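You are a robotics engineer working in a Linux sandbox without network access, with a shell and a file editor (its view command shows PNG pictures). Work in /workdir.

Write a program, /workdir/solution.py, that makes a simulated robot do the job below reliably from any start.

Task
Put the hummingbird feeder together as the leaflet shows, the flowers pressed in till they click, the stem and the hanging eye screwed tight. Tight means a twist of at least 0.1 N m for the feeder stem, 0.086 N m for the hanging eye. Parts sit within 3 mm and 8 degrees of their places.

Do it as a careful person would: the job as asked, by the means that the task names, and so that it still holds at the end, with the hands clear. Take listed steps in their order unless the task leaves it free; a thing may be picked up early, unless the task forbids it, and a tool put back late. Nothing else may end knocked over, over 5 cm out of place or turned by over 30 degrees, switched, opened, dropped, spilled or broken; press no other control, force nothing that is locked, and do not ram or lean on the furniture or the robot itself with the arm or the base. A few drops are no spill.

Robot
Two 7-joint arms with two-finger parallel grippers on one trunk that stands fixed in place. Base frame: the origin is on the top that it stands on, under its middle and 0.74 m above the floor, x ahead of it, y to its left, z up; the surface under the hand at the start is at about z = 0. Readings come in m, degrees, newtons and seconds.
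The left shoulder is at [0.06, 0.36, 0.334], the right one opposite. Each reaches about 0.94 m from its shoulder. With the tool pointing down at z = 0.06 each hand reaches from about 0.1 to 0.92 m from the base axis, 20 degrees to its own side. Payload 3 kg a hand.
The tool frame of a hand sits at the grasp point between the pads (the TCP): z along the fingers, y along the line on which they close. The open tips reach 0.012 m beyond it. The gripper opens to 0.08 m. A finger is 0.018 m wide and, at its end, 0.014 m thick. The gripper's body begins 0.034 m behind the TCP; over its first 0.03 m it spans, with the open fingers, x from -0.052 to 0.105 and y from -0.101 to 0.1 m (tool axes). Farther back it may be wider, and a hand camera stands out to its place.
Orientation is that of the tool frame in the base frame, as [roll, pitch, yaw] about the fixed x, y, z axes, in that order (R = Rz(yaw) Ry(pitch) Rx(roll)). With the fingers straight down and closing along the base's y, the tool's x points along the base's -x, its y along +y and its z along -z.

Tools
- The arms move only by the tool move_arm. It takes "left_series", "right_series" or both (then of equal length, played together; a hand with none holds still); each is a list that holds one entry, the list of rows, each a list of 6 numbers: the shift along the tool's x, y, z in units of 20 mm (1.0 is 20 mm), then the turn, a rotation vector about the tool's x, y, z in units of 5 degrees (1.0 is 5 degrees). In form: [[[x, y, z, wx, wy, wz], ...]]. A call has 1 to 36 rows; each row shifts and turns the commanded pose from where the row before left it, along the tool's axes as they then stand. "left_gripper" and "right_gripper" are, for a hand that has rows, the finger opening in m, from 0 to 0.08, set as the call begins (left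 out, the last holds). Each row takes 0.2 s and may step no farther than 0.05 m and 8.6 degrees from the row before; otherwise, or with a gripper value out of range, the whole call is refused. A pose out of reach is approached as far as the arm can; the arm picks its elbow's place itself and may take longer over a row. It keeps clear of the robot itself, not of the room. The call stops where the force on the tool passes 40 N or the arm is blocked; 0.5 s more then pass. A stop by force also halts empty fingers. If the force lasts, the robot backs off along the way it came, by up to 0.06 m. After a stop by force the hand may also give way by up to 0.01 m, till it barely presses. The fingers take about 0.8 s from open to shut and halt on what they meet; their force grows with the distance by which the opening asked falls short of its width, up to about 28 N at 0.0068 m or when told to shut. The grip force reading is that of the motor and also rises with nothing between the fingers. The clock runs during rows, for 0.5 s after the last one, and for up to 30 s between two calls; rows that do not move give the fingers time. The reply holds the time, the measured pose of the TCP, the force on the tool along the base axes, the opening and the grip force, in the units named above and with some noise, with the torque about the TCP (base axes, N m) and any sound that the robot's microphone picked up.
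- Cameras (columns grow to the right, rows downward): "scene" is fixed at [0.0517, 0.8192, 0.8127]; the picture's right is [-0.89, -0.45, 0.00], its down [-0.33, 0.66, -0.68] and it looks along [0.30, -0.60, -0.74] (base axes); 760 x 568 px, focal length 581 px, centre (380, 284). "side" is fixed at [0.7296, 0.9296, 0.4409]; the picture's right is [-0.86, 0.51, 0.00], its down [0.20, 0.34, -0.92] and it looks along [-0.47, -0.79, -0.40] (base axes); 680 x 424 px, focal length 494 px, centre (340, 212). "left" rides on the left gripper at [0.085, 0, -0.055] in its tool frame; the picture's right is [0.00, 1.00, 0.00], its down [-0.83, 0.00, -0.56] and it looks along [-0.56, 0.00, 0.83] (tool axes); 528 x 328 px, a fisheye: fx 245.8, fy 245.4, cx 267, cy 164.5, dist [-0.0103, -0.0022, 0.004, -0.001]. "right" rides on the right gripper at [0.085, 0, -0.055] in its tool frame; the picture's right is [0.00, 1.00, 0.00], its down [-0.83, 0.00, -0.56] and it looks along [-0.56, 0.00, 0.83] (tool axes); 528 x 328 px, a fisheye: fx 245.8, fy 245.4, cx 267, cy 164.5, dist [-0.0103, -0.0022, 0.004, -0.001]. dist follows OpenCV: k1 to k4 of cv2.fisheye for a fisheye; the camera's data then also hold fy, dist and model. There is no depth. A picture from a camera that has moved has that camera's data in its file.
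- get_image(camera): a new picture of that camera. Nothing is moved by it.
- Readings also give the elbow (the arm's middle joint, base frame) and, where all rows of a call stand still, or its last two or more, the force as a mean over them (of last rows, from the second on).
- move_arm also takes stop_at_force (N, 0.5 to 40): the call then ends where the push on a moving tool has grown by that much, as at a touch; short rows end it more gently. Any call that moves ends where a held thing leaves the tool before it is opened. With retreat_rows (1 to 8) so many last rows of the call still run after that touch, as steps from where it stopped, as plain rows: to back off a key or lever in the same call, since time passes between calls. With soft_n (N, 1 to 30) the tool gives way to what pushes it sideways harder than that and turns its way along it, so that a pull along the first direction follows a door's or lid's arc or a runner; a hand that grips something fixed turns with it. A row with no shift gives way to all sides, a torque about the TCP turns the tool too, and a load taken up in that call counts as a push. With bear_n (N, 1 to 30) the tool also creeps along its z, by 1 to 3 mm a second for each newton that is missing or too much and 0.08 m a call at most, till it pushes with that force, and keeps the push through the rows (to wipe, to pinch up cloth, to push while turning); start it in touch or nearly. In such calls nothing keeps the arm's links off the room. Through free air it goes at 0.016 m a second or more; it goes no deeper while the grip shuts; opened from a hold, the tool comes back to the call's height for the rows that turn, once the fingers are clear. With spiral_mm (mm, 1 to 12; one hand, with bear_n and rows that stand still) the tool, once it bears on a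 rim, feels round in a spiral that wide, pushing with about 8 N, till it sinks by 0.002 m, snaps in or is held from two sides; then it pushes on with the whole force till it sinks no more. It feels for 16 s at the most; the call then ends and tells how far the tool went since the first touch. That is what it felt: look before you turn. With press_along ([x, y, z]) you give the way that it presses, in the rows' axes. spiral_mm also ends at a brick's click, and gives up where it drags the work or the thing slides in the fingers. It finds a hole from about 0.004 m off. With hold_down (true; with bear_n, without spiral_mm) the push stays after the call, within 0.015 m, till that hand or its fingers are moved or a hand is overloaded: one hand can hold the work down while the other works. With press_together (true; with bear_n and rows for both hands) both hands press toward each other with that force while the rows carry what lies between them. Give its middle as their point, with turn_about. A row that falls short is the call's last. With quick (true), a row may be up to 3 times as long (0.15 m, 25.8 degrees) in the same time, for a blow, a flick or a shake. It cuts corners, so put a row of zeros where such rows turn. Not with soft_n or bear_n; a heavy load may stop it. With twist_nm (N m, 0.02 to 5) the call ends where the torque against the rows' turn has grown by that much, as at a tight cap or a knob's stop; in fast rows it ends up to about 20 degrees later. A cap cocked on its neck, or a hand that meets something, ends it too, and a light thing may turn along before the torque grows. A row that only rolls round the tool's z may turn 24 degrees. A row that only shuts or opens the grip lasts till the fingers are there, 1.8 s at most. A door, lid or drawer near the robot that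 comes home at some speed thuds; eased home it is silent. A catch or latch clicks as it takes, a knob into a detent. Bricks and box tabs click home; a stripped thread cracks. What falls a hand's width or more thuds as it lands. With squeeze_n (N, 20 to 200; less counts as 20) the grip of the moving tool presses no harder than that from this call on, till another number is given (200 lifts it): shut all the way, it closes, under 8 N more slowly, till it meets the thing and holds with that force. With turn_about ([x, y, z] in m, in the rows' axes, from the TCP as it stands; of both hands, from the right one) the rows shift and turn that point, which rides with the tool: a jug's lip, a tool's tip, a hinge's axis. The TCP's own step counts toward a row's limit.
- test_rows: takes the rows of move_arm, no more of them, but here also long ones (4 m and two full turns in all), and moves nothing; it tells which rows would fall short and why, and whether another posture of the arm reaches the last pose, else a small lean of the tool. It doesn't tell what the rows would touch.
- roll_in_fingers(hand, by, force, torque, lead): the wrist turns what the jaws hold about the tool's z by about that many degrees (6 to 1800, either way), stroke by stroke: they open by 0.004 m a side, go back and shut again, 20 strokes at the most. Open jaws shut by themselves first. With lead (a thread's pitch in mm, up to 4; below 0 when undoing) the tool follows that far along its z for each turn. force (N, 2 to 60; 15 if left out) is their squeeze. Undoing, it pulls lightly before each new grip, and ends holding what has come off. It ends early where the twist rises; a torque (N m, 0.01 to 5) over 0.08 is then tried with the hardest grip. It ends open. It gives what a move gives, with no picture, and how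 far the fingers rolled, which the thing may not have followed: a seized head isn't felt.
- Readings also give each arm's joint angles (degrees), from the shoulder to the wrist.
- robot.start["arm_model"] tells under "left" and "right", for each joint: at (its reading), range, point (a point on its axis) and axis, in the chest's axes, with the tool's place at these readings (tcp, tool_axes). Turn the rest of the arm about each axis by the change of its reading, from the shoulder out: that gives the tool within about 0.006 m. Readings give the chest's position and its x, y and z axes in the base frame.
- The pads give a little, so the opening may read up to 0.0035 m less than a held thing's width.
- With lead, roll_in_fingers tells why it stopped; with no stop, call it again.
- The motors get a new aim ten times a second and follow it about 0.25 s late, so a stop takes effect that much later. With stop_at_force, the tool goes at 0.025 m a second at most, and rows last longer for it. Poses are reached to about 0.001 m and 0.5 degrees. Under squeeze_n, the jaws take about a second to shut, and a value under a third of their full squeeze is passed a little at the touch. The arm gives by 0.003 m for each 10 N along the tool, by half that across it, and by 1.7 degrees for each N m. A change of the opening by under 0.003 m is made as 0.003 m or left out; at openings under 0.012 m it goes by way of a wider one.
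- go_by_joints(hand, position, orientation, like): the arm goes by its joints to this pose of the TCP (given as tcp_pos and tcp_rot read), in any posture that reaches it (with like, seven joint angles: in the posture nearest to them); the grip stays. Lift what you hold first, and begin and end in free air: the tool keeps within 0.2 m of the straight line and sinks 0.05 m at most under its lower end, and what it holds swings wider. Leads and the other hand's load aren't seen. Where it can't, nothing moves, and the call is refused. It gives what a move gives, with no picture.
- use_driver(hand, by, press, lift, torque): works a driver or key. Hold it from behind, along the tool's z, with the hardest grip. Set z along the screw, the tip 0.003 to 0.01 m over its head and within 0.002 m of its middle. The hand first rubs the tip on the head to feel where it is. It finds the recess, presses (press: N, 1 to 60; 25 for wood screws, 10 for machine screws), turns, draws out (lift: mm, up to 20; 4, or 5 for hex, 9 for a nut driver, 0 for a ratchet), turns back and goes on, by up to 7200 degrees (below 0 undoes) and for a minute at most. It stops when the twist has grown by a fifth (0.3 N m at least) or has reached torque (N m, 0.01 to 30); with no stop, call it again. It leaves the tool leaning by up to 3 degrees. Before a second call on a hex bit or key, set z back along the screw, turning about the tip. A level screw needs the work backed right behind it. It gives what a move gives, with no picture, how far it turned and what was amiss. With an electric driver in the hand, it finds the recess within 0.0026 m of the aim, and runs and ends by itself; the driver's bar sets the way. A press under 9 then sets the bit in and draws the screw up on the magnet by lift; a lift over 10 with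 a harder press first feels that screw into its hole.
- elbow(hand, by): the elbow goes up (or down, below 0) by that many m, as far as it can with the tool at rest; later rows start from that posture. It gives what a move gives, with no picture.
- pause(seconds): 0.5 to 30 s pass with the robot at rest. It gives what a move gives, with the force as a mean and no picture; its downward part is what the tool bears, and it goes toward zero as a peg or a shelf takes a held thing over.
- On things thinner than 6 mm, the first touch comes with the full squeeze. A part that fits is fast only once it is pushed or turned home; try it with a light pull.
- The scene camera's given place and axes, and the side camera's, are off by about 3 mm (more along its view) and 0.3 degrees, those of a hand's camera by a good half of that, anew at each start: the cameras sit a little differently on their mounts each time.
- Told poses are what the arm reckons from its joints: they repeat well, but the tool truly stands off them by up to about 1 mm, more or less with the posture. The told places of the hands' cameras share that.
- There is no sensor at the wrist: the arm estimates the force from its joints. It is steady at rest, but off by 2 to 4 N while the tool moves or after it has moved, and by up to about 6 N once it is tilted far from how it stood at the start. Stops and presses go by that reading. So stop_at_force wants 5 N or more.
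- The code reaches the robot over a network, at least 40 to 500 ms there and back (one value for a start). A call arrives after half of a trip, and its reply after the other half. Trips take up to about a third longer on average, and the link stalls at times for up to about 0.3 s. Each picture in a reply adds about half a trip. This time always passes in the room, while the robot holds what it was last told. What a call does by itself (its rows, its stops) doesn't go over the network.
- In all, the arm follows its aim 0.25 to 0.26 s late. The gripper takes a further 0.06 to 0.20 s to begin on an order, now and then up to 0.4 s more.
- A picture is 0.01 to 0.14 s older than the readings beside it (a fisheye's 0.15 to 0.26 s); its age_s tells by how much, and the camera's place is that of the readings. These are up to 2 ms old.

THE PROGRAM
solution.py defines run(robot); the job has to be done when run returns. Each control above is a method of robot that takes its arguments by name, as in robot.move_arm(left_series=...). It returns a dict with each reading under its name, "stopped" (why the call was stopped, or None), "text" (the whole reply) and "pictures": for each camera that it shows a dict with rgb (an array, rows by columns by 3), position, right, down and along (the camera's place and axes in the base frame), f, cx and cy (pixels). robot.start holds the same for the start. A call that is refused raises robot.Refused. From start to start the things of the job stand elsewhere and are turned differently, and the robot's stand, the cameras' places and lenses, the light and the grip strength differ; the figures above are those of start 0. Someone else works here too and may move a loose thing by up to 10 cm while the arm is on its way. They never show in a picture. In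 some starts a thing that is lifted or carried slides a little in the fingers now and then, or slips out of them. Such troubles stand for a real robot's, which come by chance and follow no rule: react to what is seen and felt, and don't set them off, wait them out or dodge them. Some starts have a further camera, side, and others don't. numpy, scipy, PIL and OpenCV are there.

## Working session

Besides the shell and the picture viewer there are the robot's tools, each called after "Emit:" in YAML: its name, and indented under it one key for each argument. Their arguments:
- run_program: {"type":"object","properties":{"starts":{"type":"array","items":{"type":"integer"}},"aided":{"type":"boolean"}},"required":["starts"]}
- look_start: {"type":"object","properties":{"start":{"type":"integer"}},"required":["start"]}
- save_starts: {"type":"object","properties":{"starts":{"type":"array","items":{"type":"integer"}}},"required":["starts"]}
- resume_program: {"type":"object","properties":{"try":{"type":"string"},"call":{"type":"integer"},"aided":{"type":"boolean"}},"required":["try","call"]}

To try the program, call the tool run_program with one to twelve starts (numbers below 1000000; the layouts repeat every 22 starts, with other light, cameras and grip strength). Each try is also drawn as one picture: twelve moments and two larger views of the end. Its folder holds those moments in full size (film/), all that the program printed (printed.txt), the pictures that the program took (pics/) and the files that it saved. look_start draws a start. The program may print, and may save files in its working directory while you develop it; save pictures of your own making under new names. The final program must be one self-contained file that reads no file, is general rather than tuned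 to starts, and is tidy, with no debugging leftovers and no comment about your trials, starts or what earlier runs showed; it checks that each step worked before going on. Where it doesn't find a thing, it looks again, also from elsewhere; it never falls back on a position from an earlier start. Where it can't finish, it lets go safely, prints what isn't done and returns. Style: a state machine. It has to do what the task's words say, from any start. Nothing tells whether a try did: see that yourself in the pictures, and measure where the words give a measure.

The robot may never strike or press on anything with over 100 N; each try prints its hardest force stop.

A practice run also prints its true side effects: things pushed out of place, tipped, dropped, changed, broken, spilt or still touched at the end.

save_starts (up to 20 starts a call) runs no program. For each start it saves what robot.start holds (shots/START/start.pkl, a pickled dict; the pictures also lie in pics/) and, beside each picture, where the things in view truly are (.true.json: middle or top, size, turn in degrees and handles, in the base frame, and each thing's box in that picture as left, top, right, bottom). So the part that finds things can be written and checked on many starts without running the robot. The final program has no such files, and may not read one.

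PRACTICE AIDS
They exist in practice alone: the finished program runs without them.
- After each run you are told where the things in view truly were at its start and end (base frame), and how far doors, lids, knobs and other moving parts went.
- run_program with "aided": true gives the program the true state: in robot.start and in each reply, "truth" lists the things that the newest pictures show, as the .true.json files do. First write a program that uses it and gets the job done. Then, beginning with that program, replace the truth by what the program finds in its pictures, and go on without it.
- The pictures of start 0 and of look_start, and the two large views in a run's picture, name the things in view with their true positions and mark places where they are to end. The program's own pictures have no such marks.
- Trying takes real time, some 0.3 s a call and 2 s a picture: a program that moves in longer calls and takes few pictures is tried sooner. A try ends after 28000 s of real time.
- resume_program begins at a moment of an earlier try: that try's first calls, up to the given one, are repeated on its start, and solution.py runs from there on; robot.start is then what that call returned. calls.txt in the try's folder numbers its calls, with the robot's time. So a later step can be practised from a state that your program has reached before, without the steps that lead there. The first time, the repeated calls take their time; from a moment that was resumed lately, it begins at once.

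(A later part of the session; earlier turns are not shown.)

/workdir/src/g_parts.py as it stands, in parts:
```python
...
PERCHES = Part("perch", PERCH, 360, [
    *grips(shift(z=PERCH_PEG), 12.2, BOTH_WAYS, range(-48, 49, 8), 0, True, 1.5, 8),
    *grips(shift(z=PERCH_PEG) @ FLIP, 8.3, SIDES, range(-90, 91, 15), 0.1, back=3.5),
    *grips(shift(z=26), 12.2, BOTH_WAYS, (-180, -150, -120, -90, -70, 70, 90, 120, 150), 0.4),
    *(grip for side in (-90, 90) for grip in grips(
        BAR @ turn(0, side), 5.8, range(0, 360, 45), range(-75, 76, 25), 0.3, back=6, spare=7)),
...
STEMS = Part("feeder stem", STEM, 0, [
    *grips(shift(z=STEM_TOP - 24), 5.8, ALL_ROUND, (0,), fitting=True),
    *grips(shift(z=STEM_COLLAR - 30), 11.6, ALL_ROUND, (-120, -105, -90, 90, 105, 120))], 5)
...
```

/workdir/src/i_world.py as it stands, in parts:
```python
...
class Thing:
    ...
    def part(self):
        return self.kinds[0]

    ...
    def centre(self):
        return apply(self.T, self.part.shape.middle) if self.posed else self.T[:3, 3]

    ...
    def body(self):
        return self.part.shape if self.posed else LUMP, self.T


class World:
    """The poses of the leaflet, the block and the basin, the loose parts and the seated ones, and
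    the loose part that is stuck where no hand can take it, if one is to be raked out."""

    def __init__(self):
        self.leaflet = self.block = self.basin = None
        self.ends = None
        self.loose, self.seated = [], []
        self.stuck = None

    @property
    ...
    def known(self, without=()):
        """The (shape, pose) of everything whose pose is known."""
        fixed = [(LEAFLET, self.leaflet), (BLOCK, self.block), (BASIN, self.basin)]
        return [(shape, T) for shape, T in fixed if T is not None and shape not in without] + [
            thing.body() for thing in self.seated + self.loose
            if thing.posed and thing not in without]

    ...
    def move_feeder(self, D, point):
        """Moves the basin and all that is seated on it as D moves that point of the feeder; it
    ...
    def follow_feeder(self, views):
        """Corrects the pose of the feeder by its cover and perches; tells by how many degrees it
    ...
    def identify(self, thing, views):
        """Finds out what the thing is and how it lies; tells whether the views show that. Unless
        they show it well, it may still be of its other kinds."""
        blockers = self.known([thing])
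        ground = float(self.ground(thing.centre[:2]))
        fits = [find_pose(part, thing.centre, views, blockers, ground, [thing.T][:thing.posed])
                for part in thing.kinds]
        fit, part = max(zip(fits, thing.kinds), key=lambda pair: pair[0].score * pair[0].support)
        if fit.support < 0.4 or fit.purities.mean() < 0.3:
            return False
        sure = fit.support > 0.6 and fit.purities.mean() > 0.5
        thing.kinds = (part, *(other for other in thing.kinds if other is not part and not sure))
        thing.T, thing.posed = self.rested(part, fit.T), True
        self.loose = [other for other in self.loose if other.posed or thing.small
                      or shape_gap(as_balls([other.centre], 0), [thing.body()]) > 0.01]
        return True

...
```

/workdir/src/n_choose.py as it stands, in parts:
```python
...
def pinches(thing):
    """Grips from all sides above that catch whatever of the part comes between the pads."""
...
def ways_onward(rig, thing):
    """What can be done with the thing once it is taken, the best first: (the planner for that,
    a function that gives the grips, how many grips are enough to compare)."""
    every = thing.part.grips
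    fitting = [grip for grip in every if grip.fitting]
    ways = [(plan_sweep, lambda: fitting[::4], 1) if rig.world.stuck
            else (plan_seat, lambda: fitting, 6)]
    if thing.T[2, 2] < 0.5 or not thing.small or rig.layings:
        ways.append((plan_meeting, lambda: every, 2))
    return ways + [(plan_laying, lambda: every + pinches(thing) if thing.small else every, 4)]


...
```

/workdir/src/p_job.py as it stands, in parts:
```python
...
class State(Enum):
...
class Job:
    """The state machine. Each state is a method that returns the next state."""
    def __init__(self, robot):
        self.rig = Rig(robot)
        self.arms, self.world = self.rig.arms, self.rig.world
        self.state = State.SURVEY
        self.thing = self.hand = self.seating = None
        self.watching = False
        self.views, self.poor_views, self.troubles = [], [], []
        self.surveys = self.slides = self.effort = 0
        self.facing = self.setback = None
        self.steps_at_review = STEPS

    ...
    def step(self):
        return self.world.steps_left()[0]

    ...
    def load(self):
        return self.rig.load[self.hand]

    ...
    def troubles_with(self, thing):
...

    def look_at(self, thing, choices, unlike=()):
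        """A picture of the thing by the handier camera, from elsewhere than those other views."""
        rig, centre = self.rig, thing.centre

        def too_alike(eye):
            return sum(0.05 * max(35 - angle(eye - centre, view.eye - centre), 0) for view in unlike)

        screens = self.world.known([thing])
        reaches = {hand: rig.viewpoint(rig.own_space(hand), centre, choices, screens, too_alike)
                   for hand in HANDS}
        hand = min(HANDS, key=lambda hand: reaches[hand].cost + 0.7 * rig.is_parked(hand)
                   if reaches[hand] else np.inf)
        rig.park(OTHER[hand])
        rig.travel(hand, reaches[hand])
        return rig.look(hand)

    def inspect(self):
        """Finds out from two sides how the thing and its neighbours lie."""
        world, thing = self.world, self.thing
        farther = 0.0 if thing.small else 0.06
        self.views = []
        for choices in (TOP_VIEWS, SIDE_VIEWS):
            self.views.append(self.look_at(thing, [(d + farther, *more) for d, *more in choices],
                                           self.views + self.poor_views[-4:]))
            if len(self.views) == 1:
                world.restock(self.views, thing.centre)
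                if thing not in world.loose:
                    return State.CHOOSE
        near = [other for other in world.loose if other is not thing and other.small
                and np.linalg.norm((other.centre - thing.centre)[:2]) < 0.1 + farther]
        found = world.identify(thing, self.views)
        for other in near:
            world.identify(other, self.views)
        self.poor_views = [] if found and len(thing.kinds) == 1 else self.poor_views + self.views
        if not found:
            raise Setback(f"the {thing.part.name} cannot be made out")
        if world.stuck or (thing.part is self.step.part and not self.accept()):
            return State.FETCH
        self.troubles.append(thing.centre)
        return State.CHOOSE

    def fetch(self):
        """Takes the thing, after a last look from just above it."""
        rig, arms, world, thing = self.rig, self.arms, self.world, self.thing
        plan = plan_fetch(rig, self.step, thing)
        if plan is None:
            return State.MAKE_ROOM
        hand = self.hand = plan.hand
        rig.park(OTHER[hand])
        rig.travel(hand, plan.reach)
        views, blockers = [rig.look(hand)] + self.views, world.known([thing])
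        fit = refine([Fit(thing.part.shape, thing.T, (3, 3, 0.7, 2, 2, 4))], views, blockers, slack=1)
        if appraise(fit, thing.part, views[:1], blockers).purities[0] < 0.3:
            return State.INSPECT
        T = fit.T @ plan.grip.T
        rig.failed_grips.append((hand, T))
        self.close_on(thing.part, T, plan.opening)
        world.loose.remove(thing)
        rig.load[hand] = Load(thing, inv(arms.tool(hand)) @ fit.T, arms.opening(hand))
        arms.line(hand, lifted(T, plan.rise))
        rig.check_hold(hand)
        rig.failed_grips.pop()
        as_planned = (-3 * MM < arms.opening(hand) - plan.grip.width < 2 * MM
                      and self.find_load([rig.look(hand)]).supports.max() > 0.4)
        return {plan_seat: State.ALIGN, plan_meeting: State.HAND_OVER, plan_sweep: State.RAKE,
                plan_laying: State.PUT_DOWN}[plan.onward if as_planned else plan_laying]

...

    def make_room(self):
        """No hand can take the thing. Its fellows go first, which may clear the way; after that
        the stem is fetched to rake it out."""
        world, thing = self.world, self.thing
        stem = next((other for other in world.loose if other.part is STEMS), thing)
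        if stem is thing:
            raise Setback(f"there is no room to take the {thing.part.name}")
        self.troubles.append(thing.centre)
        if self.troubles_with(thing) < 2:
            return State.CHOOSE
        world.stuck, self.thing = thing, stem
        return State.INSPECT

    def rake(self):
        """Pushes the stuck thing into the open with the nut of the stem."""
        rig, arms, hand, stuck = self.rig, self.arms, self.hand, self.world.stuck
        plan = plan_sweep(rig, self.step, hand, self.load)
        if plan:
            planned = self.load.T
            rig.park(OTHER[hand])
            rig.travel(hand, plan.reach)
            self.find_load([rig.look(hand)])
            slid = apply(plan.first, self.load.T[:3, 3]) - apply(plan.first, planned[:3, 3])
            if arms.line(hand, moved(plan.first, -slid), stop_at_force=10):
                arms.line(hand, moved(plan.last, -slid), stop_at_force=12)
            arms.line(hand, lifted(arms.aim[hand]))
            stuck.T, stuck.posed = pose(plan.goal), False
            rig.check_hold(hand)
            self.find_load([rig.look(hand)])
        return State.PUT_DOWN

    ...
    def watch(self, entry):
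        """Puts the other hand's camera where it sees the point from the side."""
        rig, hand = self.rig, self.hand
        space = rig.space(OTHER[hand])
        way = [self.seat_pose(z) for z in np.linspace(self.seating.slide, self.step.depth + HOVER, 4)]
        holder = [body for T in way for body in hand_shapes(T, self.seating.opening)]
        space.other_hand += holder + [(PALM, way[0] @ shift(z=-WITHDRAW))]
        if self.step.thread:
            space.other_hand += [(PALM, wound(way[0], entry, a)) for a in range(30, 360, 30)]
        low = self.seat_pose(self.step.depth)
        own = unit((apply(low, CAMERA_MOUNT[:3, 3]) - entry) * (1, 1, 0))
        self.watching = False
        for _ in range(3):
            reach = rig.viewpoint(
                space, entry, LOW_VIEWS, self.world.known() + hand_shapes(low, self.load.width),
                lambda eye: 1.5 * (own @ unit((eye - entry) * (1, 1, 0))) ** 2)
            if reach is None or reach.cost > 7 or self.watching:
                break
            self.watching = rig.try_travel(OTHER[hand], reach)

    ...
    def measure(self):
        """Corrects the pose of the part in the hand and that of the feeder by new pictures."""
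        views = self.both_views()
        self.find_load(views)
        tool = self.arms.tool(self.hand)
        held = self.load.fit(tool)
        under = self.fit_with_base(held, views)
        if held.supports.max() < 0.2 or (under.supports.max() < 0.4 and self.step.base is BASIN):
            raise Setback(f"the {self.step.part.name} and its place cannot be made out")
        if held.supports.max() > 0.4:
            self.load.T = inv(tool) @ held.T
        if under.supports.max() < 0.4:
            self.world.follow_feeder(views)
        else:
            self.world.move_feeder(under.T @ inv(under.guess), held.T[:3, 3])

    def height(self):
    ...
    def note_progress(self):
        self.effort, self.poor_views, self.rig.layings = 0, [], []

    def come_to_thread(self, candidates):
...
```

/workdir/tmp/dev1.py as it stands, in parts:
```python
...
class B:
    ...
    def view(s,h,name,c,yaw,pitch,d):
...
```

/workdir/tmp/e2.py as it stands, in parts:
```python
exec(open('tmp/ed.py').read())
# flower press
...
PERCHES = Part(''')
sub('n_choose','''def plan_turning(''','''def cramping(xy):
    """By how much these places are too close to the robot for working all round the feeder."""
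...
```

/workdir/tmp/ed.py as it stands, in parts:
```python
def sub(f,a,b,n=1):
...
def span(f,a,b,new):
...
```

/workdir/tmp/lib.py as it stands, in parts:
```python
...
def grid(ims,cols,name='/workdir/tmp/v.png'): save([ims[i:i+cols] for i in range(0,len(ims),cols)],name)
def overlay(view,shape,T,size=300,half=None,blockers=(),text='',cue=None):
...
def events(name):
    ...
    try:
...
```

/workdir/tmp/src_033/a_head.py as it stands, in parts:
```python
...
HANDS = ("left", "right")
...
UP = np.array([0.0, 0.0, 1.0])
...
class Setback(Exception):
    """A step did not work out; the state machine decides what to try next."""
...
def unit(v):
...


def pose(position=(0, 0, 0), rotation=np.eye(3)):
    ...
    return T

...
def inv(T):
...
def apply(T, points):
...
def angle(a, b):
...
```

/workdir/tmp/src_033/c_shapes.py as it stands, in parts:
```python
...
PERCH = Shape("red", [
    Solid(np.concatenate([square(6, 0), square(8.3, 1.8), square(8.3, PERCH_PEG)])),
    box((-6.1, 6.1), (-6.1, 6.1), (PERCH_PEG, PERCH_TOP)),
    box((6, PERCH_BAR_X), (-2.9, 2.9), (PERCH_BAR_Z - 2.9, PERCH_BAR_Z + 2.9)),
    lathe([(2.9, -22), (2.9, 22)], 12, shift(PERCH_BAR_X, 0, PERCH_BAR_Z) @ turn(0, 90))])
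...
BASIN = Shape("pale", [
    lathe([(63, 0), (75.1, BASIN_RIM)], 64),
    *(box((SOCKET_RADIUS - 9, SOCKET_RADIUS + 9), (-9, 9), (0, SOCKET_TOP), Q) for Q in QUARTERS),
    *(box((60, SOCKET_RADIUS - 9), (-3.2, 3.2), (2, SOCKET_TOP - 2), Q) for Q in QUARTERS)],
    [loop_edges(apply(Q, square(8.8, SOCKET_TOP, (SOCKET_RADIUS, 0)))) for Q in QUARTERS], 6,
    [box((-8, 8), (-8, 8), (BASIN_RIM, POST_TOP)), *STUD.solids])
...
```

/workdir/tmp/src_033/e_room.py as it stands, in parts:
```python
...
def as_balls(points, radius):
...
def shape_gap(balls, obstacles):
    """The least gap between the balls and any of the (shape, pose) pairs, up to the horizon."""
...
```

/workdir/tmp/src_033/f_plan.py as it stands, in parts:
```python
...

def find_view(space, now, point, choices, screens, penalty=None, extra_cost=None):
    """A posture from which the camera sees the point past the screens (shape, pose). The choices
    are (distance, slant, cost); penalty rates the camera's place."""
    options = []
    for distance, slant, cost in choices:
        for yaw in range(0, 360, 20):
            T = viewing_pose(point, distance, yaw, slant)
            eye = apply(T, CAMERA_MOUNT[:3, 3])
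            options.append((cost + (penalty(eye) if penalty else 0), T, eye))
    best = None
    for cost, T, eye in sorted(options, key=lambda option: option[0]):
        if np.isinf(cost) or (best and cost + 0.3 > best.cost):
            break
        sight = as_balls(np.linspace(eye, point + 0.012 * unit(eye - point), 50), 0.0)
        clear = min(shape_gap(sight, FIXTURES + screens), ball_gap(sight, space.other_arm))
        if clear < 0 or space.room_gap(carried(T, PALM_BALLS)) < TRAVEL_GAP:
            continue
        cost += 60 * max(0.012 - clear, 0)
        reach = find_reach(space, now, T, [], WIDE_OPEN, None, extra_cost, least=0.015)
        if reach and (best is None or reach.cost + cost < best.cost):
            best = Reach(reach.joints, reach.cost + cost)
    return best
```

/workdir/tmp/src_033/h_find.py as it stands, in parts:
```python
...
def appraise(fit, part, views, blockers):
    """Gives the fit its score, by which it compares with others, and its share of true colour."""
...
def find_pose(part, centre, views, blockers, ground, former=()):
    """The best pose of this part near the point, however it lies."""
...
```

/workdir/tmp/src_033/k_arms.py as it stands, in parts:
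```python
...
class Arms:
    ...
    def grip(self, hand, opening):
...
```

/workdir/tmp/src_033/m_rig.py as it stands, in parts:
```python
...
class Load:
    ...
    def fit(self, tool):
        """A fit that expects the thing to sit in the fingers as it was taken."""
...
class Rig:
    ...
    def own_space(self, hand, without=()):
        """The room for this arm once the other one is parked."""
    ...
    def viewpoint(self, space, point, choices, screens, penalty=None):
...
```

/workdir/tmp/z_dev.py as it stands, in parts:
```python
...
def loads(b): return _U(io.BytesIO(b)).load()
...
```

```bash
cd /workdir; export OMP_NUM_THREADS=1 OPENBLAS_NUM_THREADS=1; cat > tmp/t62.py <<'E'
exec(open('tmp/lib.py').read())
ims=[]
E=events('036_start315')
for k,t,b in E:
    if t=='fit' and k==112:
        fits,views,bl=loads(b); f=fits[0]
        appraise(f,PERCHES,views,bl); print(f.supports,f.purities)
        for v in views:
            ims.append(overlay(v,f.shape,f.T,260,40,blockers=bl,text='315'))
            ims.append(overlay(v,f.shape,f.T,260,40,blockers=bl,text='315',cue='red'))
E=events('036_start318')
for n in (278,318,354):
    job=loads(next(b for k,t,b in E if k==n and t=='state recover'))
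    th=job.thing; print(th.centre)
    for v in job.views:
        ims.append(overlay(v,PERCH,pose(th.centre),260,40,text=str(n)))
        ims.append(overlay(v,PERCH,pose(th.centre),260,40,text=str(n),cue='red'))
grid(ims,6)
E
python tmp/t62.py
```

```text
[0.78 0.79 0.91] [0.12 0.76 0.95]
[ 0.16 -0.39  0.01]
[ 0.17 -0.39  0.01]
[ 0.16 -0.39  0.01]
```

View /workdir/tmp/v.png

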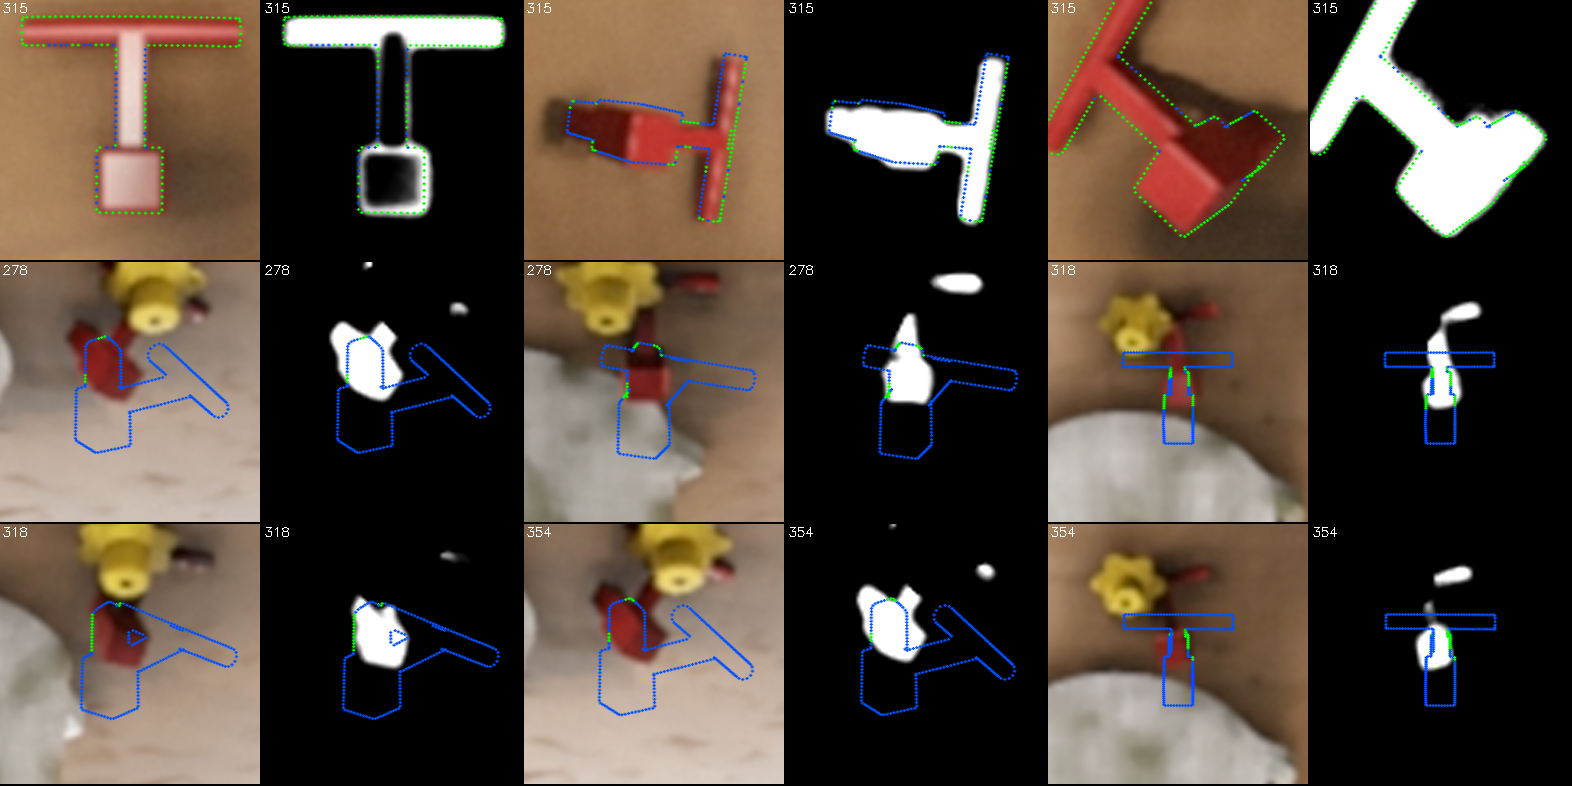

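```bash
cd /workdir; grep -n "^def \|^class " src/h_find.py; sed -n '/^def appraise/,$p' src/h_find.py | head -120
```

```text
12:class Chart:
66:def ring(inner, outer):
70:def strip(near, far, inner, outer):
74:def nearest_views(views, point, count=3):
79:def best_fit(shape, guesses, views, blockers=(), sigma=FLAT):
85:def table_ends(chart):
96:def find_leaflet(chart):
106:def find_block(chart):
116:def find_basin(chart):
131:def perch_marks(yaw):
139:def find_covered_basin(chart):
147:def find_cover(chart):
153:def find_guard(chart, blockers):
160:def find_standing_stem(chart, ground, blockers):
180:def find_lying_stem(chart, ground, blockers):
194:class Patch:
222:def hole_contrast(shape, T, views, blockers=(), most=1):
236:def rough_poses(part, centre, views, blockers, ground, count):
273:def appraise(fit, part, views, blockers):
284:def find_pose(part, centre, views, blockers, ground, former=()):
def appraise(fit, part, views, blockers):
    """Gives the fit its score, by which it compares with others, and its share of true colour."""
    centre = apply(fit.T, part.shape.middle)
    rates = np.array([Patch(view, centre, part.shape, part.cell / 2, 32, blockers).rate(
        part.shape, fit.T) for view in views])
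    fit.purities = rates[:, 0] / np.maximum(rates[:, 1], 1)
    fit.score = (rates[:, 0].mean() * (0.5 + 0.5 * fit.support)
                 + 30 * hole_contrast(part.shape, fit.T, views, blockers))
    return fit


def find_pose(part, centre, views, blockers, ground, former=()):
    """The best pose of this part near the point, however it lies."""
    guesses = rough_poses(part, centre, views, blockers, ground, 5)
    if len(part.twists):
        T = refine([Fit(part.shape, guesses[0])], views, blockers).T
        about = pose(part.shape.middle)
        guesses = sorted((T @ about @ twist @ inv(about) for twist in part.twists),
                         key=lambda T: -hole_contrast(part.shape, T, views, blockers, 9))[:2]
    fits = [refine([Fit(part.shape, T, (8, 8, 8, 20, 20, 20))], views, blockers, (5, 5, 3, 3, 2, 2))
            for T in [*guesses, *former]]
    return max((appraise(fit, part, views, blockers) for fit in fits), key=lambda fit: fit.score)
```

```bash
cd /workdir; sed -n '194,272p' src/h_find.py; export OMP_NUM_THREADS=1 OPENBLAS_NUM_THREADS=1; cat > tmp/t63.py <<'E'
exec(open('tmp/lib.py').read())
ims=[]
E=events('036_start318')
for n in (137,278,318,354,391,427):
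    job=loads(next(b for k,t,b in E if k==n and t=='state recover'))
    th=job.thing; w=job.world
    print(n,th.centre,[(o.part.name,o.posed,o.centre.round(3)) for o in w.loose if np.linalg.norm(o.centre-th.centre)<0.08 and o is not th])
    f=find_pose(PERCHES,th.centre,job.views,w.known([th]),0.0)
    print('   ',f.supports,f.purities,apply(f.T,PERCH.middle),angle(f.T[:3,2],UP))
    for v in job.views:
        ims.append(overlay(v,PERCH,f.T,260,50,text=str(n),blockers=w.known([th])))
grid(ims,6)
E
python tmp/t63.py
```

```text
class Patch:
    """The pixels round a point, on a square grid across the line of sight: what speaks for the
    part being there (up to 1) and what against (down to -1)."""

    def __init__(self, view, centre, wanted, cell, half, blockers):
        self.view, self.blockers, self.cell = view, blockers, cell
        self.axes = frame(centre, centre - view.eye, view.camera[:3, 1])[:3, :3]
        self.distance = np.linalg.norm(centre - view.eye)
        grid = np.mgrid[-half:half, -half:half].reshape(2, -1).T + 0.5
        self.points = centre + grid * cell @ self.axes[:, :2].T
        uv = view.project(self.points)
        self.colour = sample(view.cue(wanted.cue), uv[None])[0]
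        alike = [(shape, T) for shape, T in blockers if shape.colour == wanted.colour]
        telling = view.seen(view.eye + 2 * (self.points - view.eye) * 0.6, alike)
        against = np.where(view.seen(self.points, blockers), 1.0, 0.15)
        self.evidence = np.where(telling, self.colour - (1 - self.colour) * against, -0.1)

    def rate(self, shape, T):
        """The evidence within the visible outline in mm², and that outline's area."""
        eye = apply(inv(T), self.view.eye)
        rays = apply(inv(T), self.points) - eye
        depth = np.min([solid.entry(eye, rays) for solid in shape.solids], axis=0)
        met = np.flatnonzero(np.isfinite(depth))
        hits = apply(T, eye + rays[met] * depth[met, None] * 0.995)
        met = met[self.view.seen(hits, self.blockers)]
        return np.array([self.evidence[met].sum(), len(met)]) * (self.cell / MM) ** 2


def hole_contrast(shape, T, views, blockers=(), most=1):
    """From -1 where the holes that should show are missing to 1 where they are plainly dark."""
    contrasts = []
    for view in views:
        for cue, points, outward in shape.contours(apply(inv(T), view.eye))[1:]:
            points, outward = apply(T, points), outward @ T[:3, :3].T
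            seen = view.seen(points, blockers)
            if seen.sum() > 4:
                inner, outer = (sample(view.cue(cue), view.project(
                    points[seen] + side * 1.5 * MM * outward[seen])[None]) for side in (-1, 1))
                contrasts.append(np.clip(np.mean(inner - outer) / 0.2 - 1, -1, most))
    return np.mean(contrasts) if contrasts else 0.0


def rough_poses(part, centre, views, blockers, ground, count):
    """The poses whose outlines match the colour near this point best, as different as can be."""
    half, play = 16, 7
    number = np.arange(len(part.turns))
    total, rows, aims = np.zeros(len(number)), [], []
    for view in views:
        patch = Patch(view, centre, part.shape, part.cell, half + play, blockers)
        p = part.dots @ (np.swapaxes(part.turns, 1, 2) @ patch.axes.astype(np.float32))
        cells = p[..., :2] / (part.cell * (1 + p[..., 2:] / patch.distance)) * 0.95 + half
        cells = np.clip(cells.astype(int), 0, 2 * half - 1)
        outline = np.zeros((len(number), 4 * half * half), np.float32)
        outline[number[:, None], cells[..., 0] * 2 * half + cells[..., 1]] = 1
        windows = np.lib.stride_tricks.sliding_window_view(
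            patch.evidence.reshape(2 * (half + play), -1).astype(np.float32), (2 * half,) * 2)
        scores = outline @ windows.reshape(-1, 4 * half * half).T
        total += scores.max(axis=1)
        rows += list(patch.axes.T[:2])
        aims += list((np.array(np.divmod(scores.argmax(axis=1), 2 * play + 1)) - play) * part.cell)
    lowest = (part.turns[:, 2] @ (part.shape.corners - part.shape.middle).T).min(axis=1)
    rows, aims = np.array(rows + [0.25 * UP]), np.array(aims + [0.25 * (ground - lowest - centre[2])])
    offsets = np.linalg.lstsq(rows, aims, rcond=None)[0]
    total -= 2 * np.minimum(np.sum((rows @ offsets - aims) ** 2, axis=0) / part.cell ** 2, 9)
    found = []
    for _ in range(count):
        best = np.argmax(total)
        if np.isinf(total[best]):
            break
        R = part.turns[best].astype(float)
        found.append(pose(centre + offsets[:, best] - R @ part.shape.middle,
                          Rotation.from_matrix(R).as_matrix()))
        alike = angle(part.turns[:, :, 2], R[:, 2]) < 25
        if part.period > 90:
            alike &= np.abs(wrap(angle(part.turns[:, :, 0], R[:, 0]), part.period)) < 25
        total[alike] = -np.inf
    return found


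137 [ 0.16 -0.39  0.01] [('feeding flower', True, array([ 0.19, -0.37,  0.01]))]
    [0.88 0.75] [0.39 0.35] [ 0.17 -0.39  0.01] 35.30897499309126
278 [ 0.16 -0.39  0.01] [('feeding flower', True, array([ 0.19, -0.37,  0.01]))]
    [0.85 0.74] [0.49 0.33] [ 0.17 -0.39  0.01] 35.849899345593805
318 [ 0.17 -0.39  0.01] [('feeding flower', True, array([ 0.2 , -0.37,  0.01]))]
    [0.75 0.64] [0.61 0.21] [ 0.17 -0.39  0.01] 36.20030642852977
354 [ 0.16 -0.39  0.01] [('feeding flower', True, array([ 0.19, -0.37,  0.01]))]
    [0.79 0.61] [0.36 0.32] [ 0.17 -0.39  0.01] 35.878926844484006
391 [ 0.16 -0.39  0.01] [('feeding flower', True, array([ 0.19, -0.37,  0.01]))]
    [0.84 0.73] [0.37 0.41] [ 0.17 -0.39  0.01] 35.69765263548305
427 [ 0.16 -0.39  0.01] [('feeding flower', True, array([ 0.2 , -0.37,  0.01]))]
    [0.75 0.83] [0.49 0.51] [ 0.17 -0.39  0.01] 36.00537097959248
```

View /workdir/tmp/v.png

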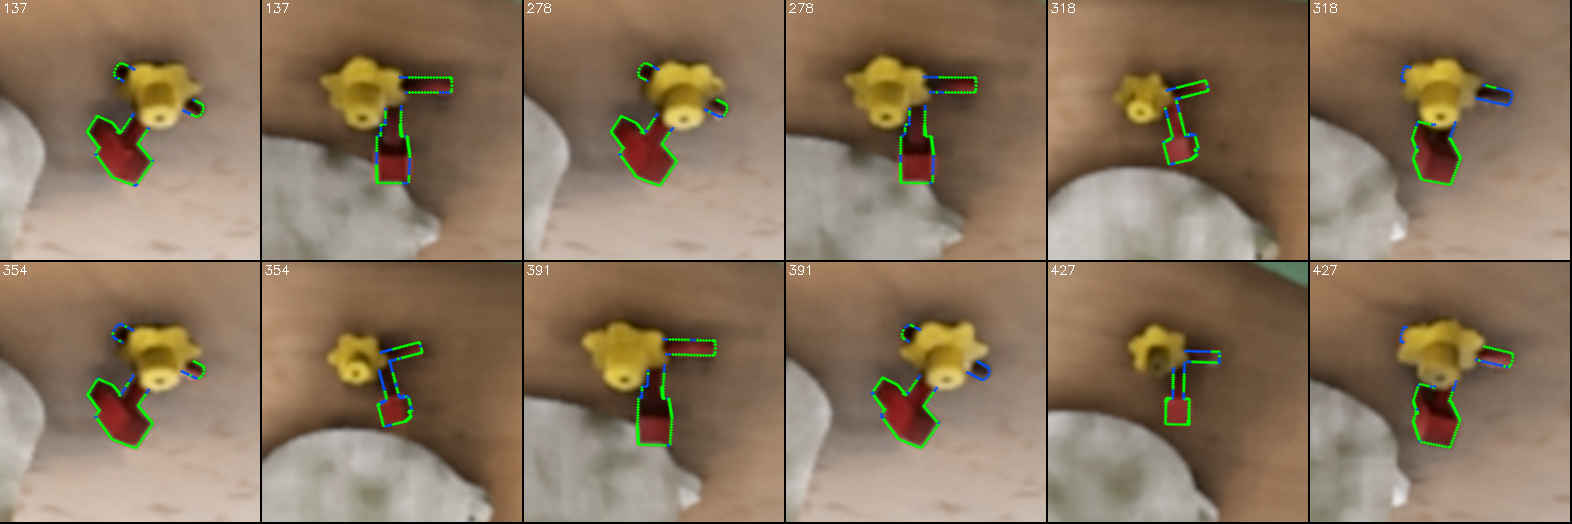

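```bash
cd /workdir; export OMP_NUM_THREADS=1 OPENBLAS_NUM_THREADS=1; for p in "036_start324 252" "036_start324 267" "036_start324 289" "036_start322 55" "036_start326 75" "036_start310 603"; do set -- $p; echo $p; grep "^\[$2 " runs/$1/log.txt | grep fit | tail -1 | cut -c1-260; done; grep -n "made out" runs/035_start241/log.txt; cat > tmp/t64.py <<'E'
exec(open('tmp/lib.py').read())
ims=[]
for a in sys.argv[1:]:
    name,n=a.split(':'); n=int(n)
    fits,views,bl=loads([b for k,t,b in events(name) if t=='fit' and k==n][-1])
    f=fits[-1]
    for v in views[:2]:
        half=1.15*min(f.shape.radius,0.11)*246/np.linalg.norm(v.eye-apply(f.T,f.shape.middle))
        ims.append(overlay(v,f.shape,f.T,380,half,blockers=list(bl)+[(o.shape,o.T) for o in fits if o is not f],text=a))
grid(ims,4)
E
python tmp/t64.py 036_start324:252 036_start324:267 036_start324:289 036_start322:55 036_start326:75 036_start310:603
```

```text
036_start324 252
[252 384s]   fit | COVER d[0.09 0.05 0.13] r[-0.22  0.11 -0.08] sup[0.66 0.52] n[135  91] | BASIN d[-0.07  0.65  0.13] r[-0.01 -0.01  0.15] sup[0.   0.31] n[  0 107]
036_start324 267
[267 406s]   fit | COVER d[0.14 0.2  0.12] r[-0.3   0.02 -0.03] sup[0.7  0.56] n[144  95] | BASIN d[-0.1   0.93  0.37] r[ 0.01 -0.   -0.04] sup[0.   0.31] n[  0 106]
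036_start324 289
[289 442s]   fit | COVER d[0.09 0.18 0.11] r[-0.24 -0.12 -0.18] sup[0.69 0.54] n[142  93] | BASIN d[0.71 0.27 0.68] r[-0.02 -0.06 -0.36] sup[0.  0.3] n[  0 104]
036_start322 55
[55 83s]   fit | PERCH d[-0.7  -0.1   0.09] r[-0.18  0.12  0.23] sup[0.08 0.15] n[ 1 25] | BASIN d[1.64 0.42 0.49] r[-0.13  0.15 -0.86] sup[0.58 0.11] n[34 32]
036_start326 75
[75 106s]   fit | PERCH d[-0.14  0.15  0.01] r[-0.48  0.19 -0.03] sup[0.86 0.89] n[133 130] | BASIN d[-0.15 -0.14  0.9 ] r[ 0.01 -0.07 -0.01] sup[0.34 0.35] n[54 89]
036_start310 603
[603 846s]   fit | COVER_AND_PERCHES d[ 11.31 -10.24  -0.  ] r[-0.   -0.   -0.21] sup[0.05] n[24]
142:[211 297s] ALIGN SETBACK the feeder cover and its place cannot be made out 
```

View /workdir/tmp/v.png

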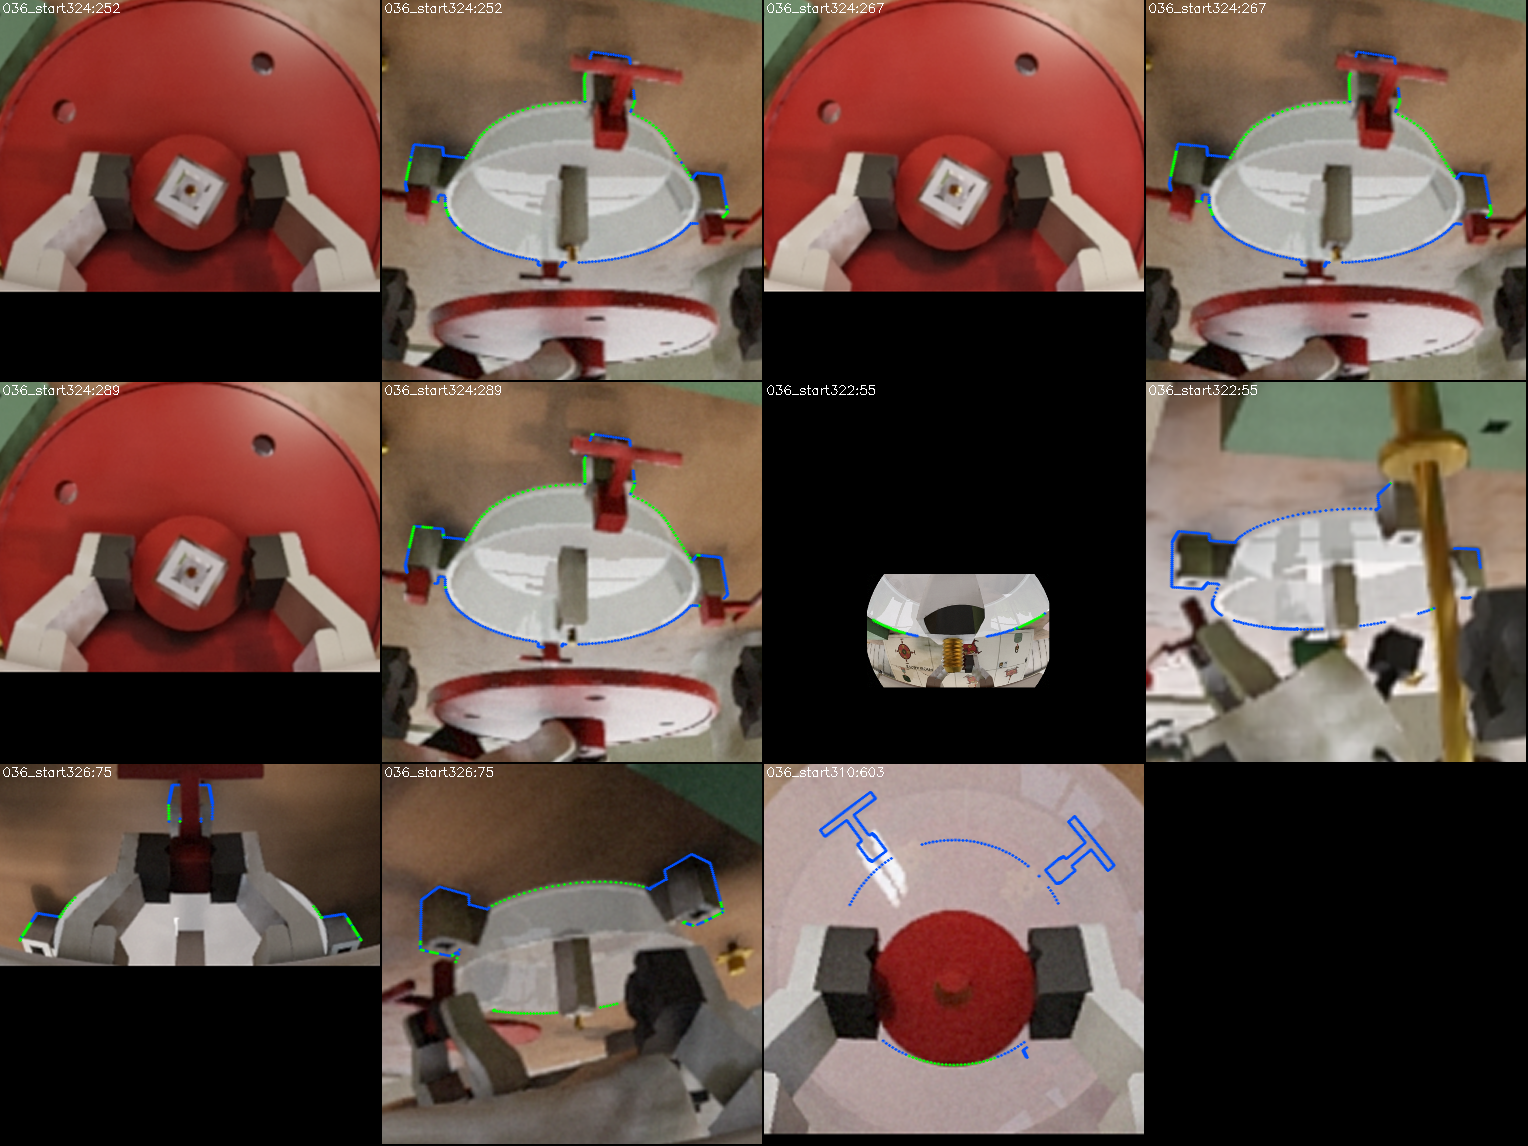

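```bash
cd /workdir; cp -r src tmp/src_036; cat > tmp/e.py <<'E'
exec(open('tmp/ed.py').read())
sub('p_job','''        if appraise(fit, thing.part, views[:1], blockers).purities[0] < 0.3:
            return State.INSPECT
        T = fit.T @ plan.grip.T
        rig.failed_grips.append((hand, T))
''','''        T = fit.T @ plan.grip.T
        rig.failed_grips.append((hand, T))
        if fit.supports[0] < 0.6 and appraise(fit, thing.part, views[:1], blockers).purities[0] < 0.3:
            self.troubles.append(thing.centre)
            return State.INSPECT
''')
sub('p_job','''        rig, centre = self.rig, thing.centre

        def too_alike(eye):
            return sum(0.05 * max(35 - angle(eye - centre, view.eye - centre), 0) for view in unlike)

        screens = self.world.known([thing])
        reaches = {hand: rig.viewpoint(rig.own_space(hand), centre, choices, screens, too_alike)
                   for hand in HANDS}
''','''        rig, centre, screens = self.rig, thing.centre, self.world.known([thing])
        reaches = {hand: rig.viewpoint(rig.own_space(hand), centre, choices, screens,
                                       lambda eye: likeness(eye, centre, unlike)) for hand in HANDS}
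''')
sub('p_job','''        for other in near:
            world.identify(other, self.views)
''','''        if sum(world.identify(other, self.views) for other in near) and not found:
            found = world.identify(thing, self.views)
''')
sub('p_job','''                lambda eye: 1.5 * (own @ unit((eye - entry) * (1, 1, 0))) ** 2)
''','''                lambda eye: (1.5 * (own @ unit((eye - entry) * (1, 1, 0))) ** 2
                             + likeness(eye, entry, self.poor_views[-2:])))
''')
sub('p_job','''        if held.supports.max() < 0.2 or (under.supports.max() < 0.4 and self.step.base is BASIN):
            raise Setback(f"the {self.step.part.name} and its place cannot be made out")
        if held.supports.max() > 0.4:
            self.load.T = inv(tool) @ held.T
        if under.supports.max() < 0.4:
            self.world.follow_feeder(views)
        else:
            self.world.move_feeder(under.T @ inv(under.guess), held.T[:3, 3])
''','''        if held.supports.max() < 0.2 or (under.supports.max() < 0.28 and self.step.base is BASIN):
            self.poor_views += views[1:]
            raise Setback(f"the {self.step.part.name} and its place cannot be made out")
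        if held.supports.max() > 0.4:
            self.load.T = inv(tool) @ held.T
        if under.supports.max() > 0.4 or self.step.base is BASIN:
            self.world.move_feeder(under.T @ inv(under.guess), held.T[:3, 3])
        else:
            self.world.follow_feeder(views)
''')
span('p_job','''    def make_room(self):''','''    def rake(self):''','''    def make_room(self):
        """No hand can take the thing. Its fellows go first, which may clear the way; after that
        its neighbours are laid elsewhere, and the stem is fetched to rake it out."""
        world, thing = self.world, self.thing
        gaps = {other: shape_gap(as_balls([thing.centre], 0), [other.body()])
                for other in world.loose if other is not thing}
        helpful = [other for other, gap in gaps.items() if gap < 0.03 or other.part is STEMS]
        if world.stuck or not helpful:
            raise Setback(f"there is no room to take the {thing.part.name}")
        self.troubles.append(thing.centre)
        if self.troubles_with(thing) < 2:
            return State.CHOOSE
        world.stuck = thing
        self.thing = min(helpful, key=lambda other: gaps[other] + 0.2 * self.troubles_with(other))
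        return State.INSPECT

''')
sub('n_choose','''    ways = [(plan_sweep, lambda: fitting[::4], 1) if rig.world.stuck
            else (plan_seat, lambda: fitting, 6)]
    if thing.T[2, 2] < 0.5 or not thing.small or rig.layings:
        ways.append((plan_meeting, lambda: every, 2))
    return ways + [(plan_laying, lambda: every + pinches(thing) if thing.small else every, 4)]
''','''    laying = [(plan_laying, lambda: every + pinches(thing) if thing.small else every, 4)]
    if rig.world.stuck and thing.part is not STEMS:
        return laying
    ways = [(plan_sweep, lambda: fitting[::4], 1) if rig.world.stuck
            else (plan_seat, lambda: fitting, 6)]
    if thing.T[2, 2] < 0.5 or not thing.small or rig.layings:
        ways.append((plan_meeting, lambda: every, 2))
    return ways + laying
''')
sub('i_world','''        if fit.support < 0.4 or fit.purities.mean() < 0.3:
''','''        if fit.support < (0.4 if fit.purities.mean() > 0.3 else 0.7):
''')
sub('f_plan','''def find_view(''','''def likeness(eye, point, views):
    """A cost for looking at the point from nearly the same side as one of these views does."""
    return sum(0.05 * max(35 - angle(eye - point, view.eye - point), 0) for view in views)


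def find_view(''')
E
cat tmp/ed.py; python tmp/e.py; sed -n '/^def faked/,$p' tmp/lib.py; sed -n '/^def shape_gap/,/^def /p' src/e_room.py
```

```text
def sub(f,a,b,n=1):
    p='/workdir/src/'+f+'.py' if '/' not in f else f; s=open(p).read()
    assert s.count(a)>=1, ('missing',f,a[:60])
    assert n==0 or s.count(a)==n, ('count',s.count(a),f,a[:60])
    open(p,'w').write(s.replace(a,b))
def span(f,a,b,new):
    p='/workdir/src/'+f+'.py' if '/' not in f else f; s=open(p).read()
    i=s.index(a); j=s.index(b,i+1) if b else len(s)
    open(p,'w').write(s[:i]+new+s[j:])
def shape_gap(balls, obstacles):
    """The least gap between the balls and any of the (shape, pose) pairs, up to the horizon."""
    centres, radii = balls[..., :3].reshape(-1, 3), balls[..., 3].reshape(-1)
    gap = np.full(len(radii), HORIZON)
    low, high = centres.min(axis=0), centres.max(axis=0)
    reach = HORIZON + radii.max()
    for shape, T in obstacles:
        corners = apply(T, shape.corners)
        start, end = corners.min(axis=0) - reach, corners.max(axis=0) + reach
        if (start < high).all() and (end > low).all():
            near = np.flatnonzero(((centres > start) & (centres < end)).all(axis=1))
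            if len(near):
                gap[near] = np.minimum(
                    gap[near], shape.distance(apply(inv(T), centres[near])) - radii[near])
    return gap.reshape(balls.shape[:-1]).min(axis=-1)


def shoulder_gap(T):
```

```bash
cd /workdir; grep -n "HORIZON =" src/*.py; grep -n "def faked" -A32 tmp/*.py | cut -d- -f3- | cut -c1-200 | head -50
```

```text
src/e_room.py:8:HORIZON = 0.05
tmp/fake.py:25:def faked(job):
    job.arms.robot=Fake(job.arms.readings); Arms.call=_call; return job
```

```bash
cd /workdir; cat > tmp/e.py <<'E'
exec(open('tmp/ed.py').read())
sub('p_job','''        helpful = [other for other, gap in gaps.items() if gap < 0.03 or other.part is STEMS]
''','''        helpful = [other for other in sorted(gaps, key=gaps.get)
                   if gaps[other] < 0.03 or other.part is STEMS]
''')
sub('p_job','''        world.stuck = thing
        self.thing = min(helpful, key=lambda other: gaps[other] + 0.2 * self.troubles_with(other))
        return State.INSPECT
''','''        world.stuck, self.thing = thing, helpful[self.clearings % len(helpful)]
        self.clearings += 1
        return State.INSPECT
''')
sub('p_job','''        self.surveys = self.slides = self.effort = 0
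''','''        self.surveys = self.slides = self.clearings = self.effort = 0
''')
sub('p_job','''        self.effort, self.poor_views, self.rig.layings = 0, [], []
''','''        self.effort = self.clearings = 0
        self.poor_views, self.rig.layings = [], []
''')
sub('i_world','''    the loose part that is stuck where no hand can take it, if one is to be raked out."""''','''    the loose part that is stuck where no hand can take it, while room is being made for it."""''')
E
python tmp/e.py; cat tmp/build.sh; grep -n "^\[26[0-9] " runs/036_start318/log.txt | grep -v fit | cut -c1-150
```

```text
#!/bin/bash
# usage: build.sh [extra files] -> solution.py ; SNAP="try call" embeds the state saved at that call
cd /workdir; cat src/[a-y]_*.py "$@" > solution.py
if [ -n "$SNAP" ]; then python - $SNAP >> solution.py <<'PY'
import sys,pickle,zlib,base64
f=open(f'/workdir/runs/{sys.argv[1]}/events.pkl','rb'); got=None
try:
    while True:
        n,tag,b=pickle.load(f)
        if n==int(sys.argv[2]) and tag.startswith('state') and (len(sys.argv)<4 or sys.argv[3] in tag) and got is None: got=(tag,b)
except EOFError: pass
print('SNAP =',(int(sys.argv[2]),base64.b64encode(zlib.compress(got[1])).decode())); print(got[0],file=sys.stderr)
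PY
fi
python -m py_compile solution.py && wc -l solution.py
94:[260 491s] INSERT -> RELEASE  cpu 0
95:[263 496s] RELEASE -> CHECK  cpu 0
97:[266 497s] CHECK -> CHOOSE  cpu 0
98:[266 497s] CHOOSE -> INSPECT  cpu 0
```

```bash
cd /workdir; cat > tmp/x_compat.py <<'E'
Job.clearings = 0
E
SNAP="036_start318 266 choose" tmp/build.sh tmp/z_dev.py tmp/x_compat.py
```

```text
3165 solution.pystate choose
```

Emit:
resume_program:
  try: "036_start318"
  call: 266

```text
start 318: the program ran to its end; ended at 1270 s after 372 calls; force stops 0; side effects: none; picture: runs/037_start318/film.png
truly, at the start (base frame, m): feeder basin middle [0.256, -0.116, 0.032], turned 174.0 degrees; feeder cover middle [0.164, 0.112, 0.011], turned 93.0 degrees; perch middle [0.251, -0.555, 0.009], turned -168.0 degrees; perch middle [0.529, -0.189, 0.009], turned -46.0 degrees; perch middle [0.204, -0.637, 0.009], turned -169.0 degrees; perch middle [0.194, -0.465, 0.009], turned -138.0 degrees; rain guard middle [0.542, 0.146, 0.024], turned 90.0 degrees; bead middle [0.408, 0.236, 0.009], turned -109.0 degrees; ant moat middle [0.247, 0.384, 0.015], turned -131.0 degrees; feeding flower middle [0.52, -0.109, 0.012], turned 62.0 degrees; feeding flower middle [0.431, -0.101, 0.012], turned 51.0 degrees; feeding flower middle [0.194, -0.368, 0.012], turned 60.0 degrees; feeding flower middle [0.264, -0.266, 0.012], turned 76.0 degrees; feeder stem middle [0.446, -0.37, 0.081], turned -96.0 degrees; hanging eye middle [0.47, 0.002, 0.012], turned -123.0 degrees; drying block middle [0.369, -0.399, 0.013], turned -96.0 degrees
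truly, at the end (base frame, m): feeder basin middle [0.257, -0.117, 0.032], turned 174.0 degrees; feeder cover middle [0.164, 0.112, 0.011], turned 93.0 degrees; perch middle [0.155, -0.105, 0.028], turned 174.0 degrees; perch middle [0.36, -0.129, 0.028], turned -6.0 degrees; perch middle [0.269, -0.014, 0.028], turned 84.0 degrees; perch middle [0.174, -0.386, 0.009], turned 18.0 degrees; rain guard middle [0.542, 0.146, 0.024], turned 90.0 degrees; bead middle [0.408, 0.236, 0.009], turned -109.0 degrees; ant moat middle [0.247, 0.384, 0.015], turned -131.0 degrees; feeding flower middle [0.52, -0.109, 0.012], turned 62.0 degrees; feeding flower middle [0.431, -0.101, 0.012], turned 51.0 degrees; feeding flower middle [0.194, -0.368, 0.012], turned 60.0 degrees; feeding flower middle [0.264, -0.266, 0.012], turned 76.0 degrees; feeder stem middle [0.56, -0.63, 0.075], turned -156.0 degrees; hanging eye middle [0.47, 0.002, 0.012], turned -123.0 degrees; drying block middle [0.369, -0.399, 0.013], turned -96.0 degrees
Not done: 1 x perch
Not done: 1 x feeder cover
Not done: 4 x feeding flower
Not done: 1 x feeder stem
Not done: 1 x rain guard
Not done: 1 x bead
Not done: 1 x ant moat
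Not done: 1 x hanging eye
The last setback: there is no room to take the feeding flower
seated 3 t 1270 cpu 119 ['284 make_room: there is no room to take the feeding flower', '370 make_room: there is no room to take the feeding flower', '415 make_room: there is no room to take the feeder stem', '458 make_room: there is no room to take the feeding flower', '503 make_room: there is no room to take the feeder stem'] 8
```

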